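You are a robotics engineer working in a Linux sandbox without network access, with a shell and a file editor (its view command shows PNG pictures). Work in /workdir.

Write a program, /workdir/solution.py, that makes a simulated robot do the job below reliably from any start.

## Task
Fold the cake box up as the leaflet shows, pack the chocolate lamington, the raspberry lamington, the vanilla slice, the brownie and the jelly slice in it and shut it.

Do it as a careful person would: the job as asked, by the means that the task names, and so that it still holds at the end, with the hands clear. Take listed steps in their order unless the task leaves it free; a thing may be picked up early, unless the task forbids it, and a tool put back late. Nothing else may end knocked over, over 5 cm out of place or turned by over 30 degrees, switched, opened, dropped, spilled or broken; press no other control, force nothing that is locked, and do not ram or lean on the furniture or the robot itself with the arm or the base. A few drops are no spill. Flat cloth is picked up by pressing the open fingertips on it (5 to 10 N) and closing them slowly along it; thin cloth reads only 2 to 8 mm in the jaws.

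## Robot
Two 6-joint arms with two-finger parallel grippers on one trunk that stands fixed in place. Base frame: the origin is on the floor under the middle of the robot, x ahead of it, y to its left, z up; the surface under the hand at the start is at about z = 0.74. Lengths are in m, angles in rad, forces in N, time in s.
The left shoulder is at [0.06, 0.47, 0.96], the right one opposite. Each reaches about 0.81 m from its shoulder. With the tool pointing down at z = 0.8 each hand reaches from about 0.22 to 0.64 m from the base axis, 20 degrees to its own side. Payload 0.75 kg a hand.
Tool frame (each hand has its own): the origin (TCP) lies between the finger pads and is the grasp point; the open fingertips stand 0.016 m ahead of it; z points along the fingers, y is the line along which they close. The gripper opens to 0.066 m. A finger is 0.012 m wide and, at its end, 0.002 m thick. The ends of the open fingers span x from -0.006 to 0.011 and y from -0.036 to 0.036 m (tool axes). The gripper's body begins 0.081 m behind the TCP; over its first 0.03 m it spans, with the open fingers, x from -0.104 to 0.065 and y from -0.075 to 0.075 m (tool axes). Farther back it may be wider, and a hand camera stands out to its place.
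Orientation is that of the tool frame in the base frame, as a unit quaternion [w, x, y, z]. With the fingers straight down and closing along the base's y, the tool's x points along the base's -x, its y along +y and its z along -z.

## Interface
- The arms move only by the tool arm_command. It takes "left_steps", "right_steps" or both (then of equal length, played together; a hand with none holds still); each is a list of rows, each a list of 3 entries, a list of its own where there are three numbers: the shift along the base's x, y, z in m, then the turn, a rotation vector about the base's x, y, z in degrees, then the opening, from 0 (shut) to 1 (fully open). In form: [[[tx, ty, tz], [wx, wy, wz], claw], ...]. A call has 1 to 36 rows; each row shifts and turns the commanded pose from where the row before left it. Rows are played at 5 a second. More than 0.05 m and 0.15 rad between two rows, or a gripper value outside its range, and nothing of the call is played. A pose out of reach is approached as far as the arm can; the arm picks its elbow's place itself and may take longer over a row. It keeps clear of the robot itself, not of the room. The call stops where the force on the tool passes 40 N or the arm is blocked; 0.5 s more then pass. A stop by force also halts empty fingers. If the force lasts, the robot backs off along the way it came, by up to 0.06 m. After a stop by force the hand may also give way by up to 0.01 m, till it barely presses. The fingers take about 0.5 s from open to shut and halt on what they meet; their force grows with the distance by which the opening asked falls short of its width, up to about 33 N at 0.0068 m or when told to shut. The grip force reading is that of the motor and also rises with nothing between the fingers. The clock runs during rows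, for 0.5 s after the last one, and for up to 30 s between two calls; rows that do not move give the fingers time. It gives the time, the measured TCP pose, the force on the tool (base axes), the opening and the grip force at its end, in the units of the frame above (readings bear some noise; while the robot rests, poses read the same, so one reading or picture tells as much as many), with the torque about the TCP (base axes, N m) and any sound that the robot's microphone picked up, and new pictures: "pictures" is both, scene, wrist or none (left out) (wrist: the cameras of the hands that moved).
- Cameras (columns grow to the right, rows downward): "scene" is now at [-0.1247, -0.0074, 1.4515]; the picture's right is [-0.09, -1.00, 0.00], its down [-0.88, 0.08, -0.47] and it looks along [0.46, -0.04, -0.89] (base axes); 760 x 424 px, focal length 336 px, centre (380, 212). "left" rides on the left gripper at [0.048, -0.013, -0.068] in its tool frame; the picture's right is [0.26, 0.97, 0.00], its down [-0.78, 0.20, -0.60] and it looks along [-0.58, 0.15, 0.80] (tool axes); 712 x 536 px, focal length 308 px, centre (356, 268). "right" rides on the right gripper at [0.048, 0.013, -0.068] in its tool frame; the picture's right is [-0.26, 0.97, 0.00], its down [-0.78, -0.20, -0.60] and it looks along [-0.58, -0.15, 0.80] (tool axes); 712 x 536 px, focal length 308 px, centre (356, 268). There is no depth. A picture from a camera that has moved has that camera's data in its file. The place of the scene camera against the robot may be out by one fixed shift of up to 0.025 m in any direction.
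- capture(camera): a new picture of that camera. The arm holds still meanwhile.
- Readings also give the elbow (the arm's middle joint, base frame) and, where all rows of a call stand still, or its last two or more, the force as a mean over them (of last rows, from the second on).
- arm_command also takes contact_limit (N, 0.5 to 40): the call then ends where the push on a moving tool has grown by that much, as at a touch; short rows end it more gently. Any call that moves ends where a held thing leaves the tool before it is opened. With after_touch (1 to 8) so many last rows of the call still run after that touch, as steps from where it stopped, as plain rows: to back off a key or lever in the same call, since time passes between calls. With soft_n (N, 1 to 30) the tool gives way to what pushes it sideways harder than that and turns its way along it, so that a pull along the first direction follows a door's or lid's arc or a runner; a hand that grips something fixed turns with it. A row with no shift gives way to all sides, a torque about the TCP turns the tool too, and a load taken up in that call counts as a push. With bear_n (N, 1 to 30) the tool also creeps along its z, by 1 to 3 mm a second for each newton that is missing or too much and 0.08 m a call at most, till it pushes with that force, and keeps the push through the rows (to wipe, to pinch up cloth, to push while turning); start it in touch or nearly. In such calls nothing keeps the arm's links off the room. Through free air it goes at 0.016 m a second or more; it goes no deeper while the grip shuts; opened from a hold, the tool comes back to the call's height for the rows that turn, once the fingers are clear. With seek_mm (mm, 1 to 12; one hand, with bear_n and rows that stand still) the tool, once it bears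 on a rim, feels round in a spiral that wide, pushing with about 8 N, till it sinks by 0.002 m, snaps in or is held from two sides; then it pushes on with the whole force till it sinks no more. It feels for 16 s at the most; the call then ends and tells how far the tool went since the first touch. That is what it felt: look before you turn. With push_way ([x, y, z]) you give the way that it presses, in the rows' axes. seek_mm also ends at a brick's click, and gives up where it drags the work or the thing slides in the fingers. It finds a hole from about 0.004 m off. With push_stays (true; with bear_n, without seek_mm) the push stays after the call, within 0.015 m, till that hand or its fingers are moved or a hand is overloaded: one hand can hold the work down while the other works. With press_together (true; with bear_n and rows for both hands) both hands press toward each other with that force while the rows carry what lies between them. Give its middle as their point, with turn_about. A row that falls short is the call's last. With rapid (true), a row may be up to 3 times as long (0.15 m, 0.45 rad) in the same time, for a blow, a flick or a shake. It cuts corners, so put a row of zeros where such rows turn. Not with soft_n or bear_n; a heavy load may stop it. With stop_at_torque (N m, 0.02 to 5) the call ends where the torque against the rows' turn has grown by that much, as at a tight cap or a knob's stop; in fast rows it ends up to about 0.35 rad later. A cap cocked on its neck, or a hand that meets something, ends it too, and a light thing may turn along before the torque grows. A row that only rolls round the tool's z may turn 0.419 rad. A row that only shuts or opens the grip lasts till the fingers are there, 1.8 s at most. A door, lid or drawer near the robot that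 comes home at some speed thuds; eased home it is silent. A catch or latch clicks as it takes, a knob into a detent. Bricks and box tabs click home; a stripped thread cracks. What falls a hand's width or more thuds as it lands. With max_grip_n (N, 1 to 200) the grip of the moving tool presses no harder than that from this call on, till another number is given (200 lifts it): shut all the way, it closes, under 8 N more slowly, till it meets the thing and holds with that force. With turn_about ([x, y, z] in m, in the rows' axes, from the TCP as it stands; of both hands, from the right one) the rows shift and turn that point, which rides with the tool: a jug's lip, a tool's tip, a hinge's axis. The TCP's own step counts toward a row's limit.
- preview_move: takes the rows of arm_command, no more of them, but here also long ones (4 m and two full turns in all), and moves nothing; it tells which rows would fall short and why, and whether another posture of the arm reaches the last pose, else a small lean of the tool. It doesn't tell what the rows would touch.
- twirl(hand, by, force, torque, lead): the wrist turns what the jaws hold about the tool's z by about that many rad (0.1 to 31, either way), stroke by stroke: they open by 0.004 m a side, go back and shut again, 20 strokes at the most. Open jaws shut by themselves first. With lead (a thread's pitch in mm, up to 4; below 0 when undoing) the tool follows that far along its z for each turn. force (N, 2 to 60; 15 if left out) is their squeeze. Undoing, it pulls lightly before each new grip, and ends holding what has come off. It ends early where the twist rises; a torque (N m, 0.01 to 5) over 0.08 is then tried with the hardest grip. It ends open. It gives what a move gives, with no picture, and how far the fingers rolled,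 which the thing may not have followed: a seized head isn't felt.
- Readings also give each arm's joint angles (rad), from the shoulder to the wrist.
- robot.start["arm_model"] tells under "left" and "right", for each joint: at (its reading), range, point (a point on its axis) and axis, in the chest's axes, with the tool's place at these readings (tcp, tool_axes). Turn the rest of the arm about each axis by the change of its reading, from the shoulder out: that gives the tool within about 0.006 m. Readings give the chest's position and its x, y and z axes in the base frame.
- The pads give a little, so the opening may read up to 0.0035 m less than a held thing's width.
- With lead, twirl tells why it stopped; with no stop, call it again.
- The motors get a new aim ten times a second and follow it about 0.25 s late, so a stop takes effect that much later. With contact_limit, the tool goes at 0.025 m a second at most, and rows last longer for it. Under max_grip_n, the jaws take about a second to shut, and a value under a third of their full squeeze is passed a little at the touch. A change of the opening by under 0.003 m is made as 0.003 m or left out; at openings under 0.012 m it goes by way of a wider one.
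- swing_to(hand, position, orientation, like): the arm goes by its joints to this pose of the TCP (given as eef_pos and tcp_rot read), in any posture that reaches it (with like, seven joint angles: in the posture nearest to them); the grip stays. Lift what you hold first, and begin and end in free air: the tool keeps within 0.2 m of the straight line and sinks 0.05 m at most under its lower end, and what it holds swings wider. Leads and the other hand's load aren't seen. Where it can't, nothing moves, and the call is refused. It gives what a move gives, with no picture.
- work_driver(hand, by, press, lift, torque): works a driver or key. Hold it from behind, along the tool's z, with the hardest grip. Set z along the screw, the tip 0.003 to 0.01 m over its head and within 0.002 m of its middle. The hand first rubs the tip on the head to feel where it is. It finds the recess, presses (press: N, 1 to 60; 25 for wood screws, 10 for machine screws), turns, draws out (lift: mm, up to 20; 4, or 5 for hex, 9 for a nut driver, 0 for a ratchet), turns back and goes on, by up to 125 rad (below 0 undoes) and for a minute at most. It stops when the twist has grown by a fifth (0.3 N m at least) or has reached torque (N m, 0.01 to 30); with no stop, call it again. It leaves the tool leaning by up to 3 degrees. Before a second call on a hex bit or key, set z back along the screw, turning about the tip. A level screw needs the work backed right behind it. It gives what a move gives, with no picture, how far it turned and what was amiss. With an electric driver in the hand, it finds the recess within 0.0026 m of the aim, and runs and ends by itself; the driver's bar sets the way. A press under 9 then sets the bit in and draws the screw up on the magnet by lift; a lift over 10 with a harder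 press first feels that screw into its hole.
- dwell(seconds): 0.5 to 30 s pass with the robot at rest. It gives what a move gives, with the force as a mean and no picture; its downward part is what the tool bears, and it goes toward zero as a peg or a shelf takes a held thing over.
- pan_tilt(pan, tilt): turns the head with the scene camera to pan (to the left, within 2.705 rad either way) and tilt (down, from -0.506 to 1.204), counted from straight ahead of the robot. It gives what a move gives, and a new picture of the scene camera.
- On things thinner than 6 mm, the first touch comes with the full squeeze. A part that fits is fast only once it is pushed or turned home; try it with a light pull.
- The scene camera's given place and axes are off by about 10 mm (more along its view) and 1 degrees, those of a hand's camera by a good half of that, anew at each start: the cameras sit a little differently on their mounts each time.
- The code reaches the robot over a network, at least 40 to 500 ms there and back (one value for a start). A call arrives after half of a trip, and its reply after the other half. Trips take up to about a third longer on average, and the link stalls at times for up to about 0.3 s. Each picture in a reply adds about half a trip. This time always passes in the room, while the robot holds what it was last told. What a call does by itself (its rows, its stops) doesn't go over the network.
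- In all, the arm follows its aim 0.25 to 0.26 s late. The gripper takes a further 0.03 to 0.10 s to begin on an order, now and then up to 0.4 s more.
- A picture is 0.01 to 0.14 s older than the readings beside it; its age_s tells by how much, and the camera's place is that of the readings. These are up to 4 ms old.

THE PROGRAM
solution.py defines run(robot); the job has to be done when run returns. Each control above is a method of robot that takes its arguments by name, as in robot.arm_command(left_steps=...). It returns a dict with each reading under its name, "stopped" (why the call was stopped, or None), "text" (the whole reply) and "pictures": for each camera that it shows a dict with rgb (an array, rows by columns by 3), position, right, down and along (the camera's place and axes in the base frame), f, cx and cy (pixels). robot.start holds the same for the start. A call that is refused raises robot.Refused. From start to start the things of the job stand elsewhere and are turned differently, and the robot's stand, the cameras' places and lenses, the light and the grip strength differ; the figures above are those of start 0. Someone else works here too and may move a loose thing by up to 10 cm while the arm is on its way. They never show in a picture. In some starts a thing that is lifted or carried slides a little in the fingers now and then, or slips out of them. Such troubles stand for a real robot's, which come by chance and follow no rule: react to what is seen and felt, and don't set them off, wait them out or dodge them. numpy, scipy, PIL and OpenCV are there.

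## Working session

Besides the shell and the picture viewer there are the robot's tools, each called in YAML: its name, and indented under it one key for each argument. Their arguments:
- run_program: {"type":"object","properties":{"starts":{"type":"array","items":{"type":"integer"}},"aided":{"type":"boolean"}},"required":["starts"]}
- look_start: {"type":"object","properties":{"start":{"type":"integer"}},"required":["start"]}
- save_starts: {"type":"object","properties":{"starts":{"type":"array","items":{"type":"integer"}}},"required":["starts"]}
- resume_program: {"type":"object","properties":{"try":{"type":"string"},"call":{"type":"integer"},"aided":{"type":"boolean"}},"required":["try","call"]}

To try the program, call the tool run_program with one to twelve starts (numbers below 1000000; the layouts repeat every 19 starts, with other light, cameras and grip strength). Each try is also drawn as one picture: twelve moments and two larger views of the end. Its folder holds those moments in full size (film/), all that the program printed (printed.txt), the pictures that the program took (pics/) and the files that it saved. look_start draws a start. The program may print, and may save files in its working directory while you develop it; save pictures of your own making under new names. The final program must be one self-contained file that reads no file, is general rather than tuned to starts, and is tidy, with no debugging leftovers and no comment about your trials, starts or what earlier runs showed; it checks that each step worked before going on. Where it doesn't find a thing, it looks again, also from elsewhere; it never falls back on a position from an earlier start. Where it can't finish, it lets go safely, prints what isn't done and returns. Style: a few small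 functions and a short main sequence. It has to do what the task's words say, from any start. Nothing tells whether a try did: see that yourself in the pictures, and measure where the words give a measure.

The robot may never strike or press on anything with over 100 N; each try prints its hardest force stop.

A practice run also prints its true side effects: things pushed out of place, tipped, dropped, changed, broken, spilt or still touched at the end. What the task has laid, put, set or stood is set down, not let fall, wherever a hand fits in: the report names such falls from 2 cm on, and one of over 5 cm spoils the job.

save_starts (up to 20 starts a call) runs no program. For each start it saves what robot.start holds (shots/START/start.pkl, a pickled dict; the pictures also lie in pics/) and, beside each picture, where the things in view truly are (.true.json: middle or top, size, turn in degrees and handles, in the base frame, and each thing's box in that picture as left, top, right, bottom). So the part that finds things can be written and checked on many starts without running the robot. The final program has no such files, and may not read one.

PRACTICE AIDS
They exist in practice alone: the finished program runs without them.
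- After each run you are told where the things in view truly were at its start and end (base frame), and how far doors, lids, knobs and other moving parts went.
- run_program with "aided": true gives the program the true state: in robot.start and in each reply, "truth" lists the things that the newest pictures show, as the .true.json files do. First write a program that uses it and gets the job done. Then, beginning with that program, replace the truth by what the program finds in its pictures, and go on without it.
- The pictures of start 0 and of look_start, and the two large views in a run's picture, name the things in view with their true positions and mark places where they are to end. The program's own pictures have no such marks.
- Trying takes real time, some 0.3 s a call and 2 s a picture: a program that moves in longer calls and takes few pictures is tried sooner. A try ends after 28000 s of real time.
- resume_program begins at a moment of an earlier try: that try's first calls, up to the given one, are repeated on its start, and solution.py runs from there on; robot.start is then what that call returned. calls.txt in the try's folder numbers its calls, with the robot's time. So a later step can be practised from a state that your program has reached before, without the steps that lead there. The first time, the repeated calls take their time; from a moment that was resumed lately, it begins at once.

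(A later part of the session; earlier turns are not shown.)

```bash
cd /workdir; cat c3_rig.py c3_room.py
```

```text
# ---------------------------------------------------------------- the arms

ROBOT_FRONT = 175
# Balls that cover the gripper with its cameras: x, y, z from the point between the fingertips, and radius.
HAND = np.array([(0, 0, -30, 30), (0, 50, -70, 22), (0, -50, -70, 22), (0, 55, -98, 25), (0, -55, -98, 25), (0, 0, -98, 25),
                 (38, 0, -87, 25), (-85, 0, -119, 30), (0, 0, -140, 42), (0, 0, -190, 42)])


def hand_balls(poses):
    return np.array([carry(T, HAND[:, :3]) for T in poses])


class Arm:
    """Kinematics of one arm. Its poses are those of the point between the fingertips."""
    JOINTS = [0, 1, 3, 4, 5, 6]
    STIFFNESS = np.array([43, 265, 227, 10.4, 37, 10.4])    # N m for each rad

    def __init__(self, start, hand):
        model, chest = start['arm_model'][hand], 1000 * (np.array(start['chest position']) - TABLE_Z * Z)
        self.at, self.range = (np.degrees(model[key])[self.JOINTS] for key in ('at', 'range'))
        self.points = 1000 * np.array(model['point'])[self.JOINTS] + chest
        self.axes = np.array(model['axis'])[self.JOINTS]
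        self.axes /= norm(self.axes, axis=1)[:, None]
        tool = Rotation.from_matrix(np.transpose(model['tool_axes'])).as_matrix()
        self.home = pose(tool, 1000 * np.array(model['tcp']) + chest) @ TIPS
        self.shoulder = self.points[1]
        self.range[2, 0] = 22       # a straighter elbow adds no reach

    def forward(self, q):
        """The pose at these joint angles, and how it shifts and turns with each degree of each joint."""
        T, axes, points = np.eye(4), [], []
        for axis, point, angle in zip(self.axes, self.points, q - self.at):
            axes.append(T[:3, :3] @ axis)
            points.append(carry(T, point))
            T = T @ turn(axis, angle, point)
        T = T @ self.home
        return T, np.c_[np.radians(np.cross(axes, T[:3, 3] - np.array(points))), axes].T

    def inverse(self, goal, q):
        """Joint angles near q for this pose; where it is out of reach, for one close to it."""
        weight = np.array([1, 1, 1, 1.5, 1.5, 1.5])
        for _ in range(40):
            T, J = self.forward(q)
            J, e = J * weight[:, None], gap(T, goal) * weight
            step = np.linalg.solve(J.T @ J + (.002 + 1e-3 * e @ e) * np.eye(6), J.T @ e)
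            q = q + step / max(1, abs(step).max() / 20)
            if abs(step).max() < .005:
                break
        return q

    def strain(self, q, push):
        """How far past q the joints must aim for the fingertips to push with this force."""
        return np.degrees(np.degrees(self.forward(q)[1][:3]).T @ push / 1000 / self.STIFFNESS)

    def drawn_in(self, T):
        """This pose, drawn toward the shoulder if the arm would be nearly stretched there."""
        d = carry(T, (-4, 0, -216)) - self.shoulder
        return shift(*d[:2] * min(0, np.sqrt(590 ** 2 - d[2] ** 2) / norm(d[:2]) - 1)) @ T

    def posture(self, goal):
        """The elbow-up joint angles for a pose, with the wrist rolled as little as may be."""
        way = heading(goal[:3, 3] - self.shoulder)
        roll = (heading(-goal[:3, 0] + goal[:3, 2] * goal[2, 0] / (goal[2, 2] - 1)) - way + 180) % 360 - 180
        return self.inverse(goal, np.array([way * self.axes[0, 2], -10, 100, 0, 75, -roll * self.axes[0, 2]]))


# ---------------------------------------------------------------- what is known, and how it is kept up to date

# Places in the state: each arm's joint offsets and what is left of its error where it now is,
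# the error of the scene camera, the box's pose (x, y, z, roll, pitch, yaw) and its crease angles.
OFFSET = {'left': slice(0, 6), 'right': slice(6, 12)}
LOCAL = {'left': slice(12, 18), 'right': slice(18, 24), 'scene': slice(24, 30)}
BOX, ANGLES, STATE = slice(30, 36), slice(36, 50), 50
FINENESS = 1 / np.array([.1, .1, .1, .08, .08, .08])
LOCAL_SPREAD = np.array([2, 2, 2.5, .5, .5, .5])


class Rig:
    """The robot together with a Kalman filter over its own errors and the state of the box."""

    def __init__(self, robot):
        self.robot, self.now, self.solved = robot, dict(robot.start), {}
        self.arms = {hand: Arm(robot.start, hand) for hand in OFFSET}
        self.x = np.zeros(STATE)
        self.P = np.diag(np.r_[[2.5] * 12, LOCAL_SPREAD, LOCAL_SPREAD, [15] * 3, [1.2] * 3, [.05] * 20] ** 2)
        self.aim = {hand: self.reading(hand) for hand in OFFSET}        # where the motors were told to go
        self.trim = {hand: np.zeros(6) for hand in OFFSET}              # what the aim needs on top to get there
        self.going = {hand: np.zeros(6) for hand in OFFSET}             # which way each joint last moved
        self.jaws = {hand: 66. for hand in OFFSET}
        self.mount, self.views, self.places = {}, [], {}                # hand cameras, scene pictures, cakes and board
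        self.ceiling = 110.                                             # the height at which a hand clears the box

    # readings

    def joints(self, hand):
        """The joint angles, steadied by the finer reading of the tool's pose."""
        key = (*self.now[hand + '_eef_pos'], *self.now[hand + '_tcp_rot'])
        if key not in self.solved:
            rough = np.degrees(self.now[hand + '_joint angles'])[Arm.JOINTS]
            T, J = self.arms[hand].forward(rough)
            J, e = J * FINENESS[:, None], gap(T, self.reading(hand)) * FINENESS
            self.solved[key] = rough + np.linalg.solve(J.T @ J + 150 * np.eye(6), J.T @ e)
        return self.solved[key]

    def reading(self, hand):
        R = Rotation.from_quat(np.roll(self.now[hand + '_tcp_rot'], -1)).as_matrix()
        return pose(R, 1000 * (np.array(self.now[hand + '_eef_pos']) - TABLE_Z * Z)) @ TIPS

    def tool(self, hand, x=None):
        x = self.x if x is None else x
        return nudge(self.arms[hand].forward(self.joints(hand) + x[OFFSET[hand]])[0], x[LOCAL[hand]])

    def width(self, hand):
        return 1000 * self.now[hand + '_width']

    def squeeze(self, hand):
        return self.now[hand + '_grasp_force']

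    def force(self, hand):
        return np.array(self.now[hand + '_force'])

    def give(self, hand):
        """About how many mm the arm yields to each newton that it presses down with."""
        return norm((self.tool(hand)[:3, 3] - self.arms[hand].shoulder)[:2]) ** 2 / 4e5

    # the box

    def box(self, x=None):
        p = (self.x if x is None else x)[BOX]
        return shift(*p[:3]) @ turn(Z, p[5]) @ turn(Y, p[4]) @ turn(X, p[3])

    def frames(self, x=None):
        return panel_frames(self.box(x), (self.x if x is None else x)[ANGLES])

    def bent(self, angles):
        """The panels' frames if these creases stood at other angles."""
        return panel_frames(self.box(), [angles.get(name, self.angle(name)) for name in CREASES])

    def hinge(self, name):
        return self.frames()[PANELS[name][0]] @ flat_hinge(name)

    def angle(self, name):
        return self.x[ANGLES][CREASES.index(name)]

    def forget(self, i, value, spread):
        self.P[i, :] = self.P[:, i] = 0
        self.x[i], self.P[i, i] = value, spread ** 2

    def expect(self, name, angle, spread):
        self.forget(ANGLES.start + CREASES.index(name), angle, spread)

    def disturbed(self, mm=8., degrees=3., moved=np.eye(4)):
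        """The box has been handled: moved on the table as given, and by about so much more."""
        T = moved @ self.box()
        self.x[BOX][[0, 1, 5]] = T[0, 3], T[1, 3], heading(T[:3, 0])
        self.P[BOX, BOX] += np.diag([mm, mm, 0, 0, 0, degrees]) ** 2

    # looking

    def capture(self, camera):
        reply = self.robot.capture(camera=camera)
        self.now.update(reply)
        picture = Picture(reply['pictures'][camera])
        picture.name = camera
        if camera != 'scene' and camera not in self.mount:
            self.mount[camera] = camera_mount(picture, inv(self.reading(camera)) @ picture.given, self.width(camera))
        return picture

    def camera(self, picture, x=None):
        x = self.x if x is None else x
        if picture.name == 'scene':
            return nudge(picture.given, x[LOCAL['scene']])
        return self.tool(picture.name, x) @ self.mount[picture.name]

    def sensitivity(self, picture, x, panels, P, n):
        """How many pixels each model point moves along n for a unit of each state."""
        camera, frames, name = self.camera(picture, x), self.frames(x), picture.name
        d = (P - camera[:3, 3]) @ camera[:3, :3]
        G = picture.f / d[:, 2:] * np.c_[n, -(n * d[:, :2]).sum(1) / d[:, 2]] @ camera[:3, :3].T

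        def rigid(centre):
            return np.c_[G, np.radians(np.cross(P - centre, G))]

        J = np.zeros((len(P), STATE))
        J[:, LOCAL[name]] = -rigid((camera if name == 'scene' else self.tool(name, x))[:3, 3])
        if name != 'scene':
            J[:, OFFSET[name]] = J[:, LOCAL[name]] @ self.arms[name].forward(self.joints(name))[1]
        J[:, BOX] = rigid(x[BOX][:3])
        J[:, BOX][:, 3:] = J[:, BOX][:, 3:] @ turn(Z, x[BOX][5])[:3, :3]
        for i, crease in enumerate(CREASES):
            H = frames[crease] @ flat_hinge(crease)
            J[:, ANGLES.start + i] = -rigid(H[:3, 3])[:, 3:] @ H[:3, 1] * MOVES_WITH[panels, i]
        return J

    def fit(self, picture, x, reaches=(40, 25, 25, 15, 10, 6, 4, 4)):
        """Fits the model's outline to the picture, beginning at state x. Gives state, covariance and a score."""
        prior = inv(self.P)
        information = prior
        for reach in reaches:
            panels, P, uv, n = picture.outline_points(self.camera(picture, x), self.frames(x))
            offset, seen = picture.find_edges(uv, n, reach)
            J, offset = self.sensitivity(picture, x, panels[seen], P[seen], n[seen]), offset[seen]
            step, spread = np.zeros(STATE), max(1, reach / 6)
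            for _ in range(6):
                weight = .15 / (spread ** 2 + (offset - J @ step) ** 2)
                information = prior + J.T @ (J * weight[:, None])
                step = np.linalg.solve(information, J.T @ (weight * offset) - prior @ (x - self.x))
            x = x + step
        return x, inv(information), self.agreement(picture, x)

    def agreement(self, picture, x):
        """Share of the picture's card and table near the model's outline that is as the model has it."""
        mask = picture.silhouette(self.camera(picture, x), self.frames(x))
        near = cv2.dilate(mask, np.ones((25, 25))) > 0
        band = near & (cv2.erode(mask, np.ones((25, 25))) == 0)
        wrong = np.maximum(0, picture.card * (1 - 2. * mask))[near].sum()
        return 1 - wrong / (abs(picture.card[band]).sum() + 1)

    def look(self, camera):
        picture = self.capture(camera)
        self.disturbed(1, .3)
        self.x, self.P, self.score = self.fit(picture, self.x)
        return picture

    # moving

    def motors(self, hand, goal, q):
        """The angles near q that the motors must read for the fingertips to be at goal."""
        offset = self.x[OFFSET[hand]]
        return self.arms[hand].inverse(nudge(goal, -self.x[LOCAL[hand]]), q + offset) - offset

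    def lead(self, hand, angles):
        """Poses to aim at for these joint angles: each joint trails its aim by its friction."""
        arm, last, poses = self.arms[hand], self.joints(hand), []
        for q in angles:
            reach = norm((arm.forward(q)[0][:3, 3] - arm.shoulder)[:2])
            self.going[hand], last = np.clip(self.going[hand] + (q - last) / .15, -1, 1), q
            poses.append(arm.forward(q + self.going[hand] * [.1, .33 + reach / 1200, .3, .1, .1, .1])[0])
        return poses

    def rows(self, hand, way, mm, degrees):
        """Rows for arm_command that lead through (pose as read, opening) waypoints."""
        rows = []
        for T, jaws in way:
            T = nudge(T, self.trim[hand])
            d = gap(self.aim[hand], T)
            n = int(max(norm(d[:3]) / mm, norm(d[3:]) / degrees) - .01) + 1
            for i in range(n):
                step = gap(*(nudge(self.aim[hand], d * j / n) @ inv(TIPS) for j in (i, i + 1)))
                opening = self.jaws[hand] + (jaws - self.jaws[hand]) * (i + 1) / n
                rows.append([list(step[:3] / 1000), list(step[3:]), float(np.clip(opening / 66, 0, 1))])
            self.aim[hand], self.jaws[hand] = T, jaws
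        return rows

    def play(self, ways, mm=10., degrees=4., **options):
        """Moves one or both hands through waypoints as read. Tells whether they got through unhindered."""
        rows = {hand: self.rows(hand, way, mm, degrees) for hand, way in ways.items()}
        count, before = max(map(len, rows.values())), {hand: self.joints(hand) for hand in ways}
        for hand in rows:
            rows[hand] += [[[0, 0, 0], [0, 0, 0], rows[hand][-1][2]]] * (count - len(rows[hand]))
        for i in range(0, count, 36):
            self.now.update(self.robot.arm_command(**{h + '_steps': r[i:i + 36] for h, r in rows.items()}, **options))
            hindered = bool(self.now['stopped']) or 'out of reach' in self.now['text']
            if hindered:
                break
        for hand in ways:
            if hindered:
                self.aim[hand], self.trim[hand] = self.reading(hand), np.zeros(6)
            kept, i = np.exp(-norm(self.joints(hand) - before[hand]) / 60), LOCAL[hand]
            self.x[i] *= kept
            self.P[i, :] *= kept
            self.P[:, i] *= kept
            self.P[i, i] += np.diag((1.02 - kept ** 2) * LOCAL_SPREAD ** 2)
        return not hindered

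    def solve(self, hand, poses):
        angles = [self.joints(hand)]
        for goal in poses:
            angles.append(self.motors(hand, goal, angles[-1]))
        return angles[1:]

    def margin(self, hand, poses, floor=-30.):
        """By how much the joints keep inside their ranges and the hand off the robot; below 0 if out of reach."""
        arm = self.arms[hand]
        x, _, z = (hand_balls(poses) - HAND[:, 3:]).T
        q, least = None, (x - ROBOT_FRONT + np.clip(z - 190, 0, 30)).min()
        for goal in poses:
            if least < floor:
                break
            q = self.motors(hand, goal, arm.posture(goal) if q is None else q)
            missed = norm(gap(arm.forward(q + self.x[OFFSET[hand]])[0], nudge(goal, -self.x[LOCAL[hand]])))
            least = min(least, *(q - arm.range[:, 0]), *(arm.range[:, 1] - q), q[4] - 15, 180 if missed < 1 else -missed)
        return least

    def as_read(self, hand, way):
        poses, jaws, pushes = zip(*[(*waypoint, 0 * Z)[:3] for waypoint in way])
        angles = [q + self.arms[hand].strain(q, push) for q, push in zip(self.solve(hand, poses), pushes)]
        return list(zip(self.lead(hand, angles), jaws))

    def move(self, hand, *way, **options):
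        """Moves a hand through waypoints: (pose, opening), or (pose, opening, force to push with).

        Where a push proves too hard, it goes on from there with a lighter one.
        """
        for _ in range(3):
            if self.play({hand: self.as_read(hand, way)}, **options):
                return True
            if all(len(waypoint) < 3 for waypoint in way):
                break
            reached = np.argmin([norm(gap(self.tool(hand), T)) + abs(jaws - self.width(hand)) for T, jaws, *_ in way])
            way = [(T, jaws, *[.65 * f for f in push]) for T, jaws, *push in way[reached:]]
        return False

    def wait(self, seconds):
        self.now.update(self.robot.dwell(seconds=max(.5, seconds)))

    def grip(self, hand, jaws, newtons=200):
        self.jaws[hand] = jaws
        self.play({hand: [(nudge(self.aim[hand], -self.trim[hand]), jaws)]}, max_grip_n=newtons)

    def settle(self, hand, goal, jaws, tolerance=1., tries=3):
        """Goes to a pose in free air and corrects what the soft joints fall short of it."""
        if not self.move(hand, (goal, jaws), mm=15):
            return False
        for _ in range(tries):
            error = gap(self.tool(hand), goal)
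            say(error, end='', level=2)
            if norm(error[:3]) < tolerance and norm(error[3:]) < tolerance:
                break
            self.trim[hand] = np.clip(self.trim[hand] + error, -15, 15)
            self.move(hand, (goal, jaws))
        say(gap(self.tool(hand), goal), level=2)
        return norm(gap(self.tool(hand), goal)[:3]) < 5

    def press(self, hand, goal, jaws, newtons):
        """Presses the fingertips down at this pose till the motors bear about this force. Gives the push that does it."""
        asked = newtons - 22
        for _ in range(6):
            self.move(hand, (goal, jaws, -asked * Z), mm=5)
            missing = newtons - self.force(hand)[2]
            if missing < 2.5:
                break
            asked += min(.8 * missing, 12)
        return asked

    def travel(self, hand, goal, jaws=66., height=None):
        """Goes to a pose by way of a safe height, turning the joints evenly."""
        arm = self.arms[hand]
        for _ in range(3):
            up, over = (arm.drawn_in(shift(z=max(0, (height or self.ceiling) - T[2, 3])) @ T) for T in (self.tool(hand), goal))
            q0, q1 = self.motors(hand, up, self.joints(hand)), self.motors(hand, over, arm.posture(over))
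            a, b = (arm.forward(q)[0][:3, 3] for q in (q0, q1))
            angles = [q0]
            for u in np.linspace(0, 1, int(abs(q1 - q0).max() // 7) + 2)[1:]:
                q = q0 + u * (q1 - q0)
                angles.append(arm.inverse(arm.drawn_in(pose(arm.forward(q)[0][:3, :3], a + u * (b - a))), q))
            poses = self.lead(hand, angles + [self.motors(hand, goal, q1)])
            self.trim[hand] *= [.5, .5, 1, .5, .5, .5]
            way = [(T, jaws if i else self.jaws[hand]) for i, T in enumerate(poses)]
            if self.play({hand: way}, 35, 8, **({'max_grip_n': 200} if jaws else {})) or norm(gap(self.tool(hand), goal)) < 25:
                return
        raise Failed(f'the way of the {hand} hand is blocked')

    def park(self, hand):
        rest = shift(340, 600 if hand == 'left' else -450, 260) @ DOWN
        if norm(gap(self.tool(hand), rest)) > 50:
            self.travel(hand, rest, height=max(self.ceiling, 200))


# ---------------------------------------------------------------- making room for a step

class Room:
    """The table's near edge and a height map of what stands on it, from the scene pictures."""
    CELLS = np.mgrid[100:900:5, -500:950:5, 0:1][..., 0].transpose(1, 2, 0)

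    def __init__(self, rig):
        table, card, x = False, False, self.CELLS[..., 0]
        for picture in rig.views:
            uv = picture.project(rig.camera(picture), self.CELLS)[0]
            red, warm, light = (sample(picture.colour[..., i], uv) for i in range(3))
            table = table | (light > -.55) & (red < .07)
            card = card | (light > -.7) & (red >= .07) & (red < .5) & (warm > .01) & (x < 680)
        self.edge = min(310, np.percentile(x[opened(table, 7).argmax(0), 0][60:240], 30))
        free = opened(~opened(~(table | card), 2), 5)
        parts = cv2.connectedComponents(free.astype(np.uint8), connectivity=4)[1]
        free = parts == np.bincount(parts[parts > 0]).argmax()
        board = (abs(carry(inv(rig.places['board']), self.CELLS)[..., :2]) - (75, 135)).max(2)
        tall = opened(~free & (x > 320) & (board > 35), 7)
        depth = np.cumsum(tall, 0) * tall - cv2.distanceTransform((~tall).astype(np.uint8), cv2.DIST_L2, 5)
        self.height = np.maximum(8.5 * depth, 40 - 2 * np.maximum(board, 0))

    def clearance(self, points):
        """About how far these points are from the things on the table."""
        return (points[..., 2] - sample(self.height, (points[..., 1::-1] - self.CELLS[0, 0, 1::-1]) / 5)) / 2

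    def margin(self, poses):
        """By how much a hand at these poses clears those things, and keeps over the table where it works low."""
        low = [T[0, 3] - self.edge for T in poses if T[2, 3] < 50]
        return min([(self.clearance(hand_balls(poses)) - HAND[:, 3]).min() + 8, *low])


def take(rig, goal, jaws=30., hand='left'):
    """Comes down on an upright wall and grips it."""
    rig.travel(hand, shift(z=50) @ goal, jaws)
    rig.settle(hand, shift(z=34) @ goal, jaws, 1.5)
    rig.move(hand, (goal, jaws))
    rig.grip(hand, 0)


def drag(rig, goal):
    """Slides the flat blank to a place on the table under two fingertips."""
    grasp = shift(0, 0, 3) @ DOWN
    rig.travel('left', shift(z=60) @ rig.box() @ grasp)
    rig.look('left')
    rig.settle('left', shift(z=6) @ rig.box() @ grasp, 66, 2)
    here, d = rig.box() @ grasp, gap(rig.box(), goal) * [1, 1, 0, 0, 0, 0]
    push = rig.press('left', here, 66, 22) * -Z + 7 * d[:3] / (norm(d) + 10)
    say(rig.st('left'))
    rig.move('left', *[(nudge(here, u * d), 66, push) for u in np.linspace(.1, 1, 10)])
    say(rig.st('left'))
    rig.disturbed(8, 3, shift(*gap(here, rig.tool('left'))[:3]))
    rig.move('left', (rig.tool('left'), 66), (shift(z=70) @ rig.tool('left'), 66))


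def path_to(rig, goal):
    return [nudge(rig.box(), u * gap(rig.box(), goal)) for u in np.linspace(0, 1, 5)]


def side_grips(rig, goal):
    """The ways in which the left hand can take the box to this pose by an upright side, with their margins."""
    sides = [PANELS[side][1][0] for side in ('right side', 'left side') if rig.angle(side) > 60]
    grips = [shift(x, 0, 32) @ turn(X, lean) @ turn(Z, yaw) @ DOWN for x in sides for yaw in (90, -90) for lean in (0, -20)]
    ways = [[T @ grip for T in path_to(rig, goal)] for grip in grips]
    return [(rig.margin('left', way[::2], 0) - way[0][2, 2] * 30 - 30, way) for way in ways]


def shove(rig, goal):
    """Takes the box by a side and sets it down at this pose."""
    way = max(side_grips(rig, goal), key=lambda grip: min(15, grip[0]))[1]
    take(rig, way[0])
    before = rig.tool('left')
    rig.move('left', *[(shift(z=3) @ T, 0) for T in way], (way[-1], 0), mm=15)
    say('shove', rig.st('left'), end='')
    rig.disturbed(5, 2, rig.tool('left') @ inv(before))
    rig.grip('left', 30)
    rig.move('left', (shift(z=50) @ rig.tool('left'), 30), (shift(z=90) @ rig.tool('left'), 66), mm=20)


def best_place(rig, tasks, cost):
    """The cheapest place for the box at which each task (hand, {style: poses}) can be done in one of its styles."""
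    room, here, frames = Room(rig), rig.box(), rig.frames()
    outline = np.concatenate([carry(frames[name], EDGE_POINT[EDGE_PANEL == i][::8]) for i, name in enumerate(NAMES)])
    flat = max(rig.angle('right side'), rig.angle('left side')) < 60
    yaws = [heading(here[:3, 0])] if flat else range(-24, 33, 8)
    places = [shift(x, y) @ turn(Z, yaw) for x in range(280, 481, 15) for y in range(0, 441, 30) for yaw in yaws]
    best, chosen = -np.inf, None
    for place in [here] + sorted(places, key=cost):
        if 10 - cost(place) <= best:
            break
        M, floor = place @ inv(here), max(best + cost(place), (best + cost(place)) / 10)
        least = min(10, room.clearance(carry(M, outline)).min() + 5, place[0, 3] - room.edge - 35)
        styles = []
        for hand, ways in tasks:
            if least > floor:
                margins = {style: min(least, room.margin(M @ way)) for style, way in ways.items()}
                margins = {style: min(m, rig.margin(hand, M @ ways[style], floor)) for style, m in margins.items() if m > floor}
                styles.append(max(margins, key=margins.get, default=None))
                least = margins.get(styles[-1], -np.inf)
        if least > floor and place is not here:
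            passing = [room.clearance(carry(T @ inv(here), outline)).min() for T in path_to(rig, place)]
            least = min(least, min(passing) - min(0, passing[0]) + 10, 10 if flat else max(m for m, _ in side_grips(rig, place)) + 5)
        if least > floor:
            best, chosen = min(least, 10 * least) - cost(place), (place, styles, least)
    return chosen


def arrange(rig, *tasks, cost=lambda place: 0):
    """Moves the box, if need be, to where the tasks can be done. Gives the style for each."""
    here = rig.box()

    def effort(place):
        d = gap(here, place)
        return cost(place) + (6 + norm(d * [1, 1, 0, 0, 0, 2]) / 40 if d.any() else 0)

    place, styles, least = best_place(rig, [(hand, {k: np.array(v) for k, v in ways.items()}) for hand, ways in tasks], effort)
    say('arrange', place[:2, 3], f'{heading(place[:3, 0]):.0f}', styles, f'{least:.0f}')
    if norm(gap(here, place)) > 1:
        (drag if max(rig.angle('right side'), rig.angle('left side')) < 60 else shove)(rig, place)
        rig.look('left')
        say(gap(place, rig.box()), rig.A())
    return styles
```

```bash
cd /workdir; cat c4_fold.py c5_front.py c6_lid.py
```

```text
# ---------------------------------------------------------------- folding with one hand

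class Jaws:
    """Poses of a hand that closes across a crease, in that crease's frame (x out along the flat panel, z up)."""

    def __init__(self, rig, frame, hand='left', camera_side=(-1, 1, 0)):
        self.rig, self.frame, self.hand = rig, frame, hand
        self.flip, self.skew = np.sign(self.F[:3, 1] @ camera_side), 0.

    @property
    def F(self):
        return self.frame()

    def at(self, x, z, lean=0., jaws=66., finger=0, y=0.):
        """Waypoint with the outer (1) or inner (-1) fingertip, or their middle (0), at x, y, z; the hand leans outward."""
        T = self.F @ shift(x, y, z) @ turn(Y, lean) @ shift(-finger * jaws / 2, 0, 4.5 * abs(sin(self.skew)))
        return T @ turn(X, self.skew) @ turn(Z, -90 * self.flip) @ DOWN, jaws

    def tip(self, finger):
        return carry(inv(self.F) @ self.rig.tool(self.hand), finger * self.flip * self.rig.width(self.hand) / 2 * Y)

    def lean(self):
        z = (inv(self.F) @ self.rig.tool(self.hand))[:3, 2]
        return np.degrees(np.arctan2(-z[0], -z[2]))

    def torque(self):
        return self.F[:3, 1] @ self.rig.now[self.hand + '_wrist_torque']

    def swept(self, x, z, lean, about, degrees):
        """The hand's poses, from where it is, as it shifts and leans about a point."""
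        F, here = self.F, self.rig.tool(self.hand)
        about = self.tip(0) if about is None else np.asarray(about, float)
        return [F @ shift(x * u, 0, z * u) @ turn(Y, lean * u, about) @ inv(F) @ here
                for u in np.linspace(0, 1, int(abs(lean) / degrees - .01) + 2)]

    def step(self, x=0., z=0., lean=0., about=None, degrees=6., **options):
        """Shifts and leans the hand's aim, so that a push that it exerts is kept."""
        rig, hand = self.rig, self.hand
        way = [rig.arms[hand].forward(q)[0] for q in rig.solve(hand, self.swept(x, z, lean, about, degrees))]
        aim = nudge(rig.aim[hand], -rig.trim[hand])
        return rig.play({hand: [(nudge(aim, gap(way[0], T)), rig.jaws[hand]) for T in way[1:]]}, degrees=8, **options)

    def go(self, x=0., z=0., lean=0., about=None, degrees=6., **options):
        """Shifts and leans the hand from where it is."""
        jaws = self.rig.jaws[self.hand]
        return self.rig.move(self.hand, *[(T, jaws) for T in self.swept(x, z, lean, about, degrees)[1:]], degrees=8, **options)

    def leave(self, mm=70.):
        """Draws the hand back along its fingers."""
        return self.go(mm * sin(self.lean()), mm * cos(self.lean()), mm=15)


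def inward(rig, hand):
    """Which way along a crease the middle of the box lies."""
    return np.sign(carry(inv(hand.F), rig.box()[:3, 3])[1])


def pinch_ear(rig, ear):
    """Raises a flat ear a little: one fingertip holds the side down, the other lifts the ear's end by friction."""
    hand = Jaws(rig, lambda: rig.hinge(ear))
    y = 4 * inward(rig, hand)
    rig.travel('left', *hand.at(64, 50, 5.5, finger=1, y=y))
    rig.look('left')
    rig.settle('left', *hand.at(62, 9, 5.5, finger=1, y=y))
    rig.look('left')
    rig.settle('left', *hand.at(60.5, 3.5, 5.5, finger=1, y=y))
    rig.press('left', *hand.at(60.5, 0, 5.5, finger=1, y=y), 26)
    least = hand.torque()
    say('pinch', rig.st('left', hand.F, hand.flip), f'L{hand.lean():.1f} T{least:.2f}', end='')
    for n in range(12):
        hand.step(lean=-(1.5 if n == 0 else .5))
        least = min(least, hand.torque())
        if hand.torque() > least + .45:
            break
    say(' n', n, rig.st('left', hand.F, hand.flip), f'L{hand.lean():.1f} T{hand.torque():.2f}')
    rig.grip('left', 0, 8)
    say(rig.st('left', hand.F, hand.flip), end='')
    hand.step(lean=-34, about=hand.tip(-1), degrees=6)
    say(rig.st('left', hand.F, hand.flip), end='')
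    rig.grip('left', 66)
    hand.go(z=50, lean=30)
    rig.disturbed()
    say('=>', rig.A())


def raise_side(rig, side, ear, tilt=54):
    """Takes the raised ear edge to edge and bends the side up by it."""
    hand = Jaws(rig, lambda: rig.hinge(side))
    e = rig.angle(ear)
    y = (93 + 35 * cos(e)) * np.sign((inv(hand.F) @ rig.hinge(ear))[1, 3])
    z = max(3, 35 * sin(e) - 4)
    rig.travel('left', *hand.at(27, z + 40, y=y), height=50)
    rig.look('left')
    rig.settle('left', *hand.at(27, z + 16, y=y))
    rig.settle('left', *hand.at(27, z, y=y))
    say('edge', rig.st('left', hand.F), end='')
    rig.grip('left', 0, 25)
    say(rig.st('left', hand.F), end='')
    hand.go(z=4, lean=-tilt, about=(0, 0, 0))
    say(rig.st('left', hand.F), end='')
    rig.now.update(rig.robot.dwell(seconds=5))
    hand.go(z=3, lean=.5 * tilt, about=(0, 0, 0))
    say(rig.st('left', hand.F), end='')
    rig.grip('left', 58)
    hand.leave(50)
    rig.disturbed()
    say('=>', rig.A())


def forked(hand, length, depth, angle, lean=None, jaws=0., out=0., back=0.):
    """Waypoint at which a panel at this angle has its edge so deep on the outer finger, and the jaws shut on it."""
    lean = min(12, 87 - angle) if lean is None else lean
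    up, across, normal = (np.array([sin(a), cos(a)]) for a in (lean, lean + 90, -angle))
    edge = length * np.array([cos(angle), sin(angle)]) - 1.5 * normal
    tip = edge + (back - depth) * up + (out - .095 * depth) * across
    width = (3 + (edge - tip) @ normal) / sin(angle + lean)
    return hand.at(*tip, lean, jaws or width, 1)[0], jaws


def fork(rig, hand, length, depth, start, end, hold):
    """Draws a panel whose edge lies on the outer finger into the jaws, bends it over and lets it come back."""
    rig.move('left', *[forked(hand, length, depth, a) for a in np.linspace(start, end, 18)], degrees=6, max_grip_n=200)
    say(rig.st('left', hand.F, hand.flip), end='')
    rig.wait(hold)
    rest = set_after(end - 4, hold)
    rig.move('left', *[forked(hand, length, depth, a, 87 - a) for a in np.linspace(end, rest, 10)[1:]], degrees=7)
    say(rig.st('left', hand.F, hand.flip), end='')
    return rest


def fold_side(rig, side, end=144, hold=30):
    """Catches the edge of a side that stands a little off the table, and folds it."""
    hand, start = Jaws(rig, lambda: rig.hinge(side)), rig.angle(side)
    depth = min(30, (53 * sin(start) - .5) / cos(12))
    jaws = min(66, depth / np.tan(np.radians(start + 12)) + 26)
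    rig.travel('left', *forked(hand, 53, depth, start, 12, jaws, 8, depth + 25), height=50)
    rig.look('left')
    rig.settle('left', *forked(hand, 53, depth, start, 12, jaws, 6, depth + 8))
    rig.settle('left', *forked(hand, 53, depth, start, 12, jaws, 5, 2), tries=1)
    rig.settle('left', *forked(hand, 53, depth, start, 12, jaws), tries=1)
    say(f'fold d{depth:.0f}', rig.st('left', hand.F, hand.flip), end='')
    rig.move('left', forked(hand, 53, depth, start, 12, jaws - 20), forked(hand, 53, depth, start), mm=3)
    say(rig.st('left', hand.F, hand.flip), end='')
    fork(rig, hand, 53, depth, start, end, hold)
    rig.grip('left', 36)
    hand.leave(depth + 30)
    rig.disturbed()
    say('=>', rig.A())


# ---------------------------------------------------------------- the front and the back

def fold_ear(rig, ear, end=138, hold=20):
    """Works the jaws like a compass: one fingertip pins the box down, the other sweeps the ear in."""
    sx, sy = np.sign(PANELS[ear][1])

    def at(angle, flip, push=0., off=0., up=0.):
        """The sweeping tip stands at this angle from the ear's flat place."""
        r, z = np.interp(angle, (0, 130, 150), (28, 31, 31)), np.interp(angle, (30, 80, 130), (8, 12, 27))
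        pin, tip = (carry(rig.box(), (sx * (91.5 + off - v), sy * (93 + u), z + up))
                    for u, v, z in ((12, 63, 3), (r * cos(angle), r * sin(angle), z)))
        y = flip * (tip - pin) / norm(tip - pin)
        x = np.cross(Z, y) / norm(y[:2])
        lean = turn(Y, -flip * sx * sy * np.interp(angle, (90, 130), (24, 8)))
        return pose(np.c_[x, y, np.cross(x, y)], (pin + tip) / 2 + Z) @ lean, min(66, norm(tip - pin)), -push * Z

    angles = np.linspace(-4, end, 14)
    flip = max((1, -1), key=lambda flip: rig.margin('left', [at(a, flip)[0] for a in angles[::4]]))
    say(flip, rig.margin('left', [at(a, flip)[0] for a in angles[::4]]))
    rig.travel('left', *at(-4, flip, 0, 22, 80)[:2])
    rig.look('left')
    rig.settle('left', *at(-4, flip, 0, 22, 55)[:2], tolerance=2)
    rig.settle('left', *at(-4, flip, 0, 10, 10)[:2], tries=1)
    rig.move('left', at(-4, flip, 0, 0, 6), at(-4, flip), mm=4)
    newtons = rig.press('left', *at(-4, flip)[:2], 22)
    say('ear', rig.st('left'), end='')
    for i in range(0, 14, 5):
        rig.move('left', *[at(a, flip, newtons) for a in angles[i:i + 5]])
        say(rig.st('left'), end='')
    rig.now.update(rig.robot.dwell(seconds=hold))
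    rig.move('left', *[at(a, flip, newtons / 2) for a in np.linspace(end, 48, 7)], at(48, flip, up=75))
    rig.disturbed()
    say('=>', rig.A())


def tip_over(rig, wall, end=87, hold=25, newtons=25):
    """Bends a flat wall up: holds the box by the top corner of a side and tips it over onto that wall."""
    F, side = rig.hinge(wall), 'left side'
    corner = carry(inv(F) @ rig.frames()[side], (-135.5, 85 * np.sign(PANELS[wall][1][1]), 0))
    grasp = shift(*corner) @ turn(Y, -33) @ turn(Z, 180) @ DOWN

    def at(angle, push=0.):
        return F @ turn(Y, angle) @ grasp, 0, push * (.25 * sin(3 * min(angle, 60)) * F[:3, 0] - Z)

    say(rig.margin('left', [at(a)[0] for a in range(0, end, 11)]))
    take(rig, at(0)[0])
    say('tip', rig.st('left'), end='')
    rig.move('left', at(7), at(14))
    say(rig.st('left'), end='')
    push = rig.press('left', at(14)[0], 0, newtons)
    say(f'push {push:.0f}', rig.st('left'), end='')
    way = [at(a, push * np.interp(a, (35, 70), (1, .5))) for a in np.linspace(14, end, 13)]
    for i in range(0, 12, 3):
        rig.move('left', *way[i:i + 4], degrees=6)
        say(rig.st('left'), end='')
    rig.wait(hold)
    rig.move('left', *[at(a, 4 * a / end) for a in np.linspace(end, 0, 13)[1:]], degrees=8)
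    say(rig.st('left'), end='')
    rig.grip('left', 30)
    rig.move('left', (rig.tool('left') @ shift(z=-60), 30))
    rig.disturbed()
    say('=>', rig.A())


ROLL = ('front wall', 'wall top', 'inner wall')


def on_roll(rig, angles, along, x=0.):
    """A point on the outside of the inner wall, so far from its crease, with the front's creases at these angles."""
    return carry(rig.bent(dict(zip(ROLL, angles)))['inner wall'], (x, -156.5 - along, -1.5))


def crease_top(rig, low=44, end=-37, hold=20):
    """Takes the front wall's rim between the fingertips, with the inner wall deep in the jaws, and bends the wall top over."""
    hand = Jaws(rig, lambda: rig.hinge('front wall'), camera_side=(-1, 0, 0))

    def at(wall, lean, back=-2., push=0., jaws=0.):
        x, z = 53 * cos(wall) + back * sin(lean), 1.5 + 53 * sin(wall) + back * cos(lean)
        return *hand.at(x, z, lean, jaws), -push * Z

    start = rig.angle('front wall')
    rig.travel('left', *at(start, 90 - start, 85, jaws=66)[:2])
    rig.look('left')
    start = rig.angle('front wall')
    rig.settle('left', *at(start, 90 - start, 66, jaws=30)[:2])
    rig.settle('left', *at(start, 90 - start, jaws=30)[:2])
    rig.grip('left', 0, 14)
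    say('top', rig.st('left'), end='')
    for way in np.linspace((start, 90 - start, -2, 2), (low, end, 4, 5), 15).reshape(3, 5, 4):
        rig.move('left', *[at(*a) for a in way], degrees=7)
        say(rig.st('left'), end='')
    rig.now.update(rig.robot.dwell(seconds=hold))
    rig.move('left', *[at(*a) for a in np.linspace((low, end, 4), (start, -10, 4), 7)[1:]], degrees=7)
    say(rig.st('left'), end='')
    rig.grip('left', 40)
    hand.leave(80)
    rig.disturbed()
    say('=>', rig.A())


def lock_front(rig, slide=30, along=39):
    """Rolls the inner wall over the ears and down, with the other finger behind the front wall, and squeezes it home.

    The inner finger's back takes the wall's edge along. It overshoots, so that the box slides and the front wall stands up.
    """
    hand = Jaws(rig, lambda: rig.hinge('front wall'), camera_side=(-1, 0, 0))
    rest, ahead = np.array([rig.angle(name) for name in ROLL]), rig.box()[:3, 1]
    x, _, z = carry(inv(hand.F), on_roll(rig, rest, 49))
    first, level = np.array([x + 13, z - 6, -22]), np.array([-3 - along - slide, 66, 8])

    def rolling(slope):
        x, z = -7 - along * cos(slope) - 1.5 * sin(slope), 54.5 - along * sin(slope) + 1.5 * cos(slope)
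        lean = 14 * cos(slope)
        jaws = min(66, (1.5 + 12 * cos(slope) ** 2 - x) / cos(lean))
        return *hand.at(x - slide - 3, z, lean, jaws, -1), 8 * (-Z * np.clip(1.6 - slope / 45, 0, 1) + (.3 - slope / 110) * ahead)

    rig.travel('left', *hand.at(*first + [12, 30, 0], finger=-1))
    rig.settle('left', *hand.at(*first + [4, 0, 0], finger=-1))
    say('lock', rig.st('left'), end='')
    for u in np.linspace(0, 1, 7)[1:]:
        rig.move('left', (*hand.at(*first + np.array([u, min(1, 1.15 * u), u]) * (level - first), finger=-1), 2 * ahead - 3 * Z), mm=6)
        say(rig.st('left'), end='')
    for slope in (6, -12, 12, -6, 15, 30, 45, 60, 75, 90):
        rig.move('left', rolling(slope), mm=5)
        say(rig.st('left'), end='')
    for _ in range(5):
        rig.grip('left', 0)
        say(rig.st('left'), end='')
        if rig.width('left') < 11:
            break
        rig.grip('left', rig.width('left') + 6)
    clicked = False
    for lean in (-hand.lean() - 10, 14, -18):
        if not clicked:
            hand.step(z=-3 * rig.give('left'), lean=lean, degrees=3)
            clicked = 'click' in rig.now['text']
            say(rig.st('left'), end='')
    rig.move('left', hand.at(*hand.tip(0)[::2], 0, 0))
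    rig.grip('left', 66)
    hand.leave(70)
    rig.disturbed()
    say('=>', rig.A())


def square(rig, side):
    """Pinches a side that has sagged outward upright again."""
    x = 93 * np.sign(PANELS[side][1][0])
    take(rig, max((rig.box() @ shift(x, 0, 34) @ turn(Z, yaw) @ DOWN for yaw in (90, -90)), key=lambda T: rig.margin('left', [T])), 44)
    rig.move('left', (rig.tool('left'), 30), (shift(z=60) @ rig.tool('left'), 30))
    rig.disturbed(4, 2)
    say('square', rig.A())


# ---------------------------------------------------------------- the lid

def lifted(rig, degrees):
    """The motion that swings the lid up from the table about the back wall's foot."""
    F = rig.hinge('back wall')
    return turn(F[:3, 1], -degrees, F[:3, 3])


def rolled(hand, length, angle, push=0., slack=0., pin=35):
    """Waypoint at which the inner fingertip pins the lid down and the outer finger holds a flap at this angle."""
    lean = np.interp(angle, (70, 120, 140, 160), (-8, -34, -34, -26))
    edge = np.array([pin + length * cos(angle) + 1.5 * sin(angle), length * sin(angle) - 1.5 * cos(angle) - 1.5])
    on_edge = edge @ [cos(lean) - .095 * sin(lean), -sin(lean) - .095 * cos(lean)]
    on_back = (1.5 + pin * sin(angle) + 1.5 * cos(angle)) / sin(angle + lean)
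    return *hand.at(-pin, 1.5, lean, slack + (on_edge if angle + lean < 85 else on_back), -1), -push * Z


def fold_flap(rig, flap, end=160, hold=12, newtons=25):
    """Folds a wing or the flap of the raised lid.

    With the outer finger under its edge, the inner fingertip takes the lid down to the table, where it is folded.
    """
    flat = rig.box() @ shift(z=1.5) @ flat_hinge(flap)
    hand, start = Jaws(rig, lambda: flat), rig.angle('back wall') + rig.angle('lid')
    wing = 'wing' in flap
    length = 42 if wing else 44

    def hovering(slope, up=0., out=0.):
        tip = carry(lifted(rig, slope) @ flat, (length - 75 + out + .35 * slope * wing, 0, 1.5 + up))
        x, y, z = carry(inv(flat), tip)
        return hand.at(x, z, 35 - slope * (not wing), 66, -1, y)

    def room(style):
        hand.flip, hand.skew = style
        way = [hovering(start, 60, 30), hovering(start), hovering(landing), hand.at(21, 0, 20)]
        way += [forked(hand, length, 28, a) for a in range(45, 126, 16)] + [rolled(hand, length, a) for a in (70, 120, 160)]
        return rig.margin('left', [w[0] for w in way]) - abs(hand.skew) / 4

    landing = np.degrees(38 / (PANELS[flap][1][1] - 96.5 - 31 * (not wing)))
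    say(room(max([(flip, skew) for flip in (1, -1) for skew in (0, 20, -20)], key=room)), hand.flip, hand.skew)
    rig.travel('left', *hovering(start, 60, 30), height=180)
    rig.look('left')
    flat = rig.box() @ shift(z=1.5) @ flat_hinge(flap)
    rig.settle('left', *hovering(start, 12, 26))
    rig.settle('left', *hovering(start, 5, 2), tries=1)
    say('curl', rig.st('left'), end='')
    rig.move('left', *[hovering(slope) for slope in np.linspace(start, landing, 6)], degrees=6)
    say(rig.st('left'), end='')
    for lean, jaws in ((35, 56), (30, 46), (22, 38), (12, 32)):
        rig.move('left', (*hand.at(length - 21, -1, lean, jaws, 1), -4 * Z), mm=4)
        say(rig.st('left'), end='')
    rest = fork(rig, hand, length, 28, 45, 126, 0)
    grasp = rig.tool('left')
    if wing:
        x, _, z = hand.tip(0)
        flat = flat @ shift(x - z * np.tan(np.radians(hand.lean())))
        rig.move('left', rolled(hand, length, rest, slack=5), mm=5)
        say(rig.st('left'), end='')
        push = rig.press('left', *rolled(hand, length, rest, slack=5)[:2], newtons)
        say(rig.st('left'), end='')
        way = [rolled(hand, length, a, push) for a in np.linspace(rest, end, 13)]
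        ironing = [(*hand.at(-24, z, lean, jaws, 1), -push * Z) for z, lean, jaws in ((6, -14, 22), (3, 2, 36))]
        rig.move('left', *way)
        say(push, rig.st('left'), end='')
        rig.move('left', *ironing)
        say(rig.st('left'), end='')
        rig.wait(hold)
        rig.move('left', ironing[0], *way[:4:-2], rolled(hand, length, 85, slack=5), degrees=7)
        say(rig.st('left'), end='')
        grasp = hand.at(-3, 16, -10)[0]
        rig.move('left', (grasp, 24), (grasp, 0), max_grip_n=15)
    rig.move('left', *[(lifted(rig, slope) @ grasp, 0) for slope in np.linspace(0, start, 6)], degrees=7)
    say(rig.st('left'), end='')
    rig.grip('left', 40)
    rig.move('left', (rig.tool('left') @ shift(z=-70), 40), mm=15)
    rig.disturbed()
    say('=>', rig.A())
```

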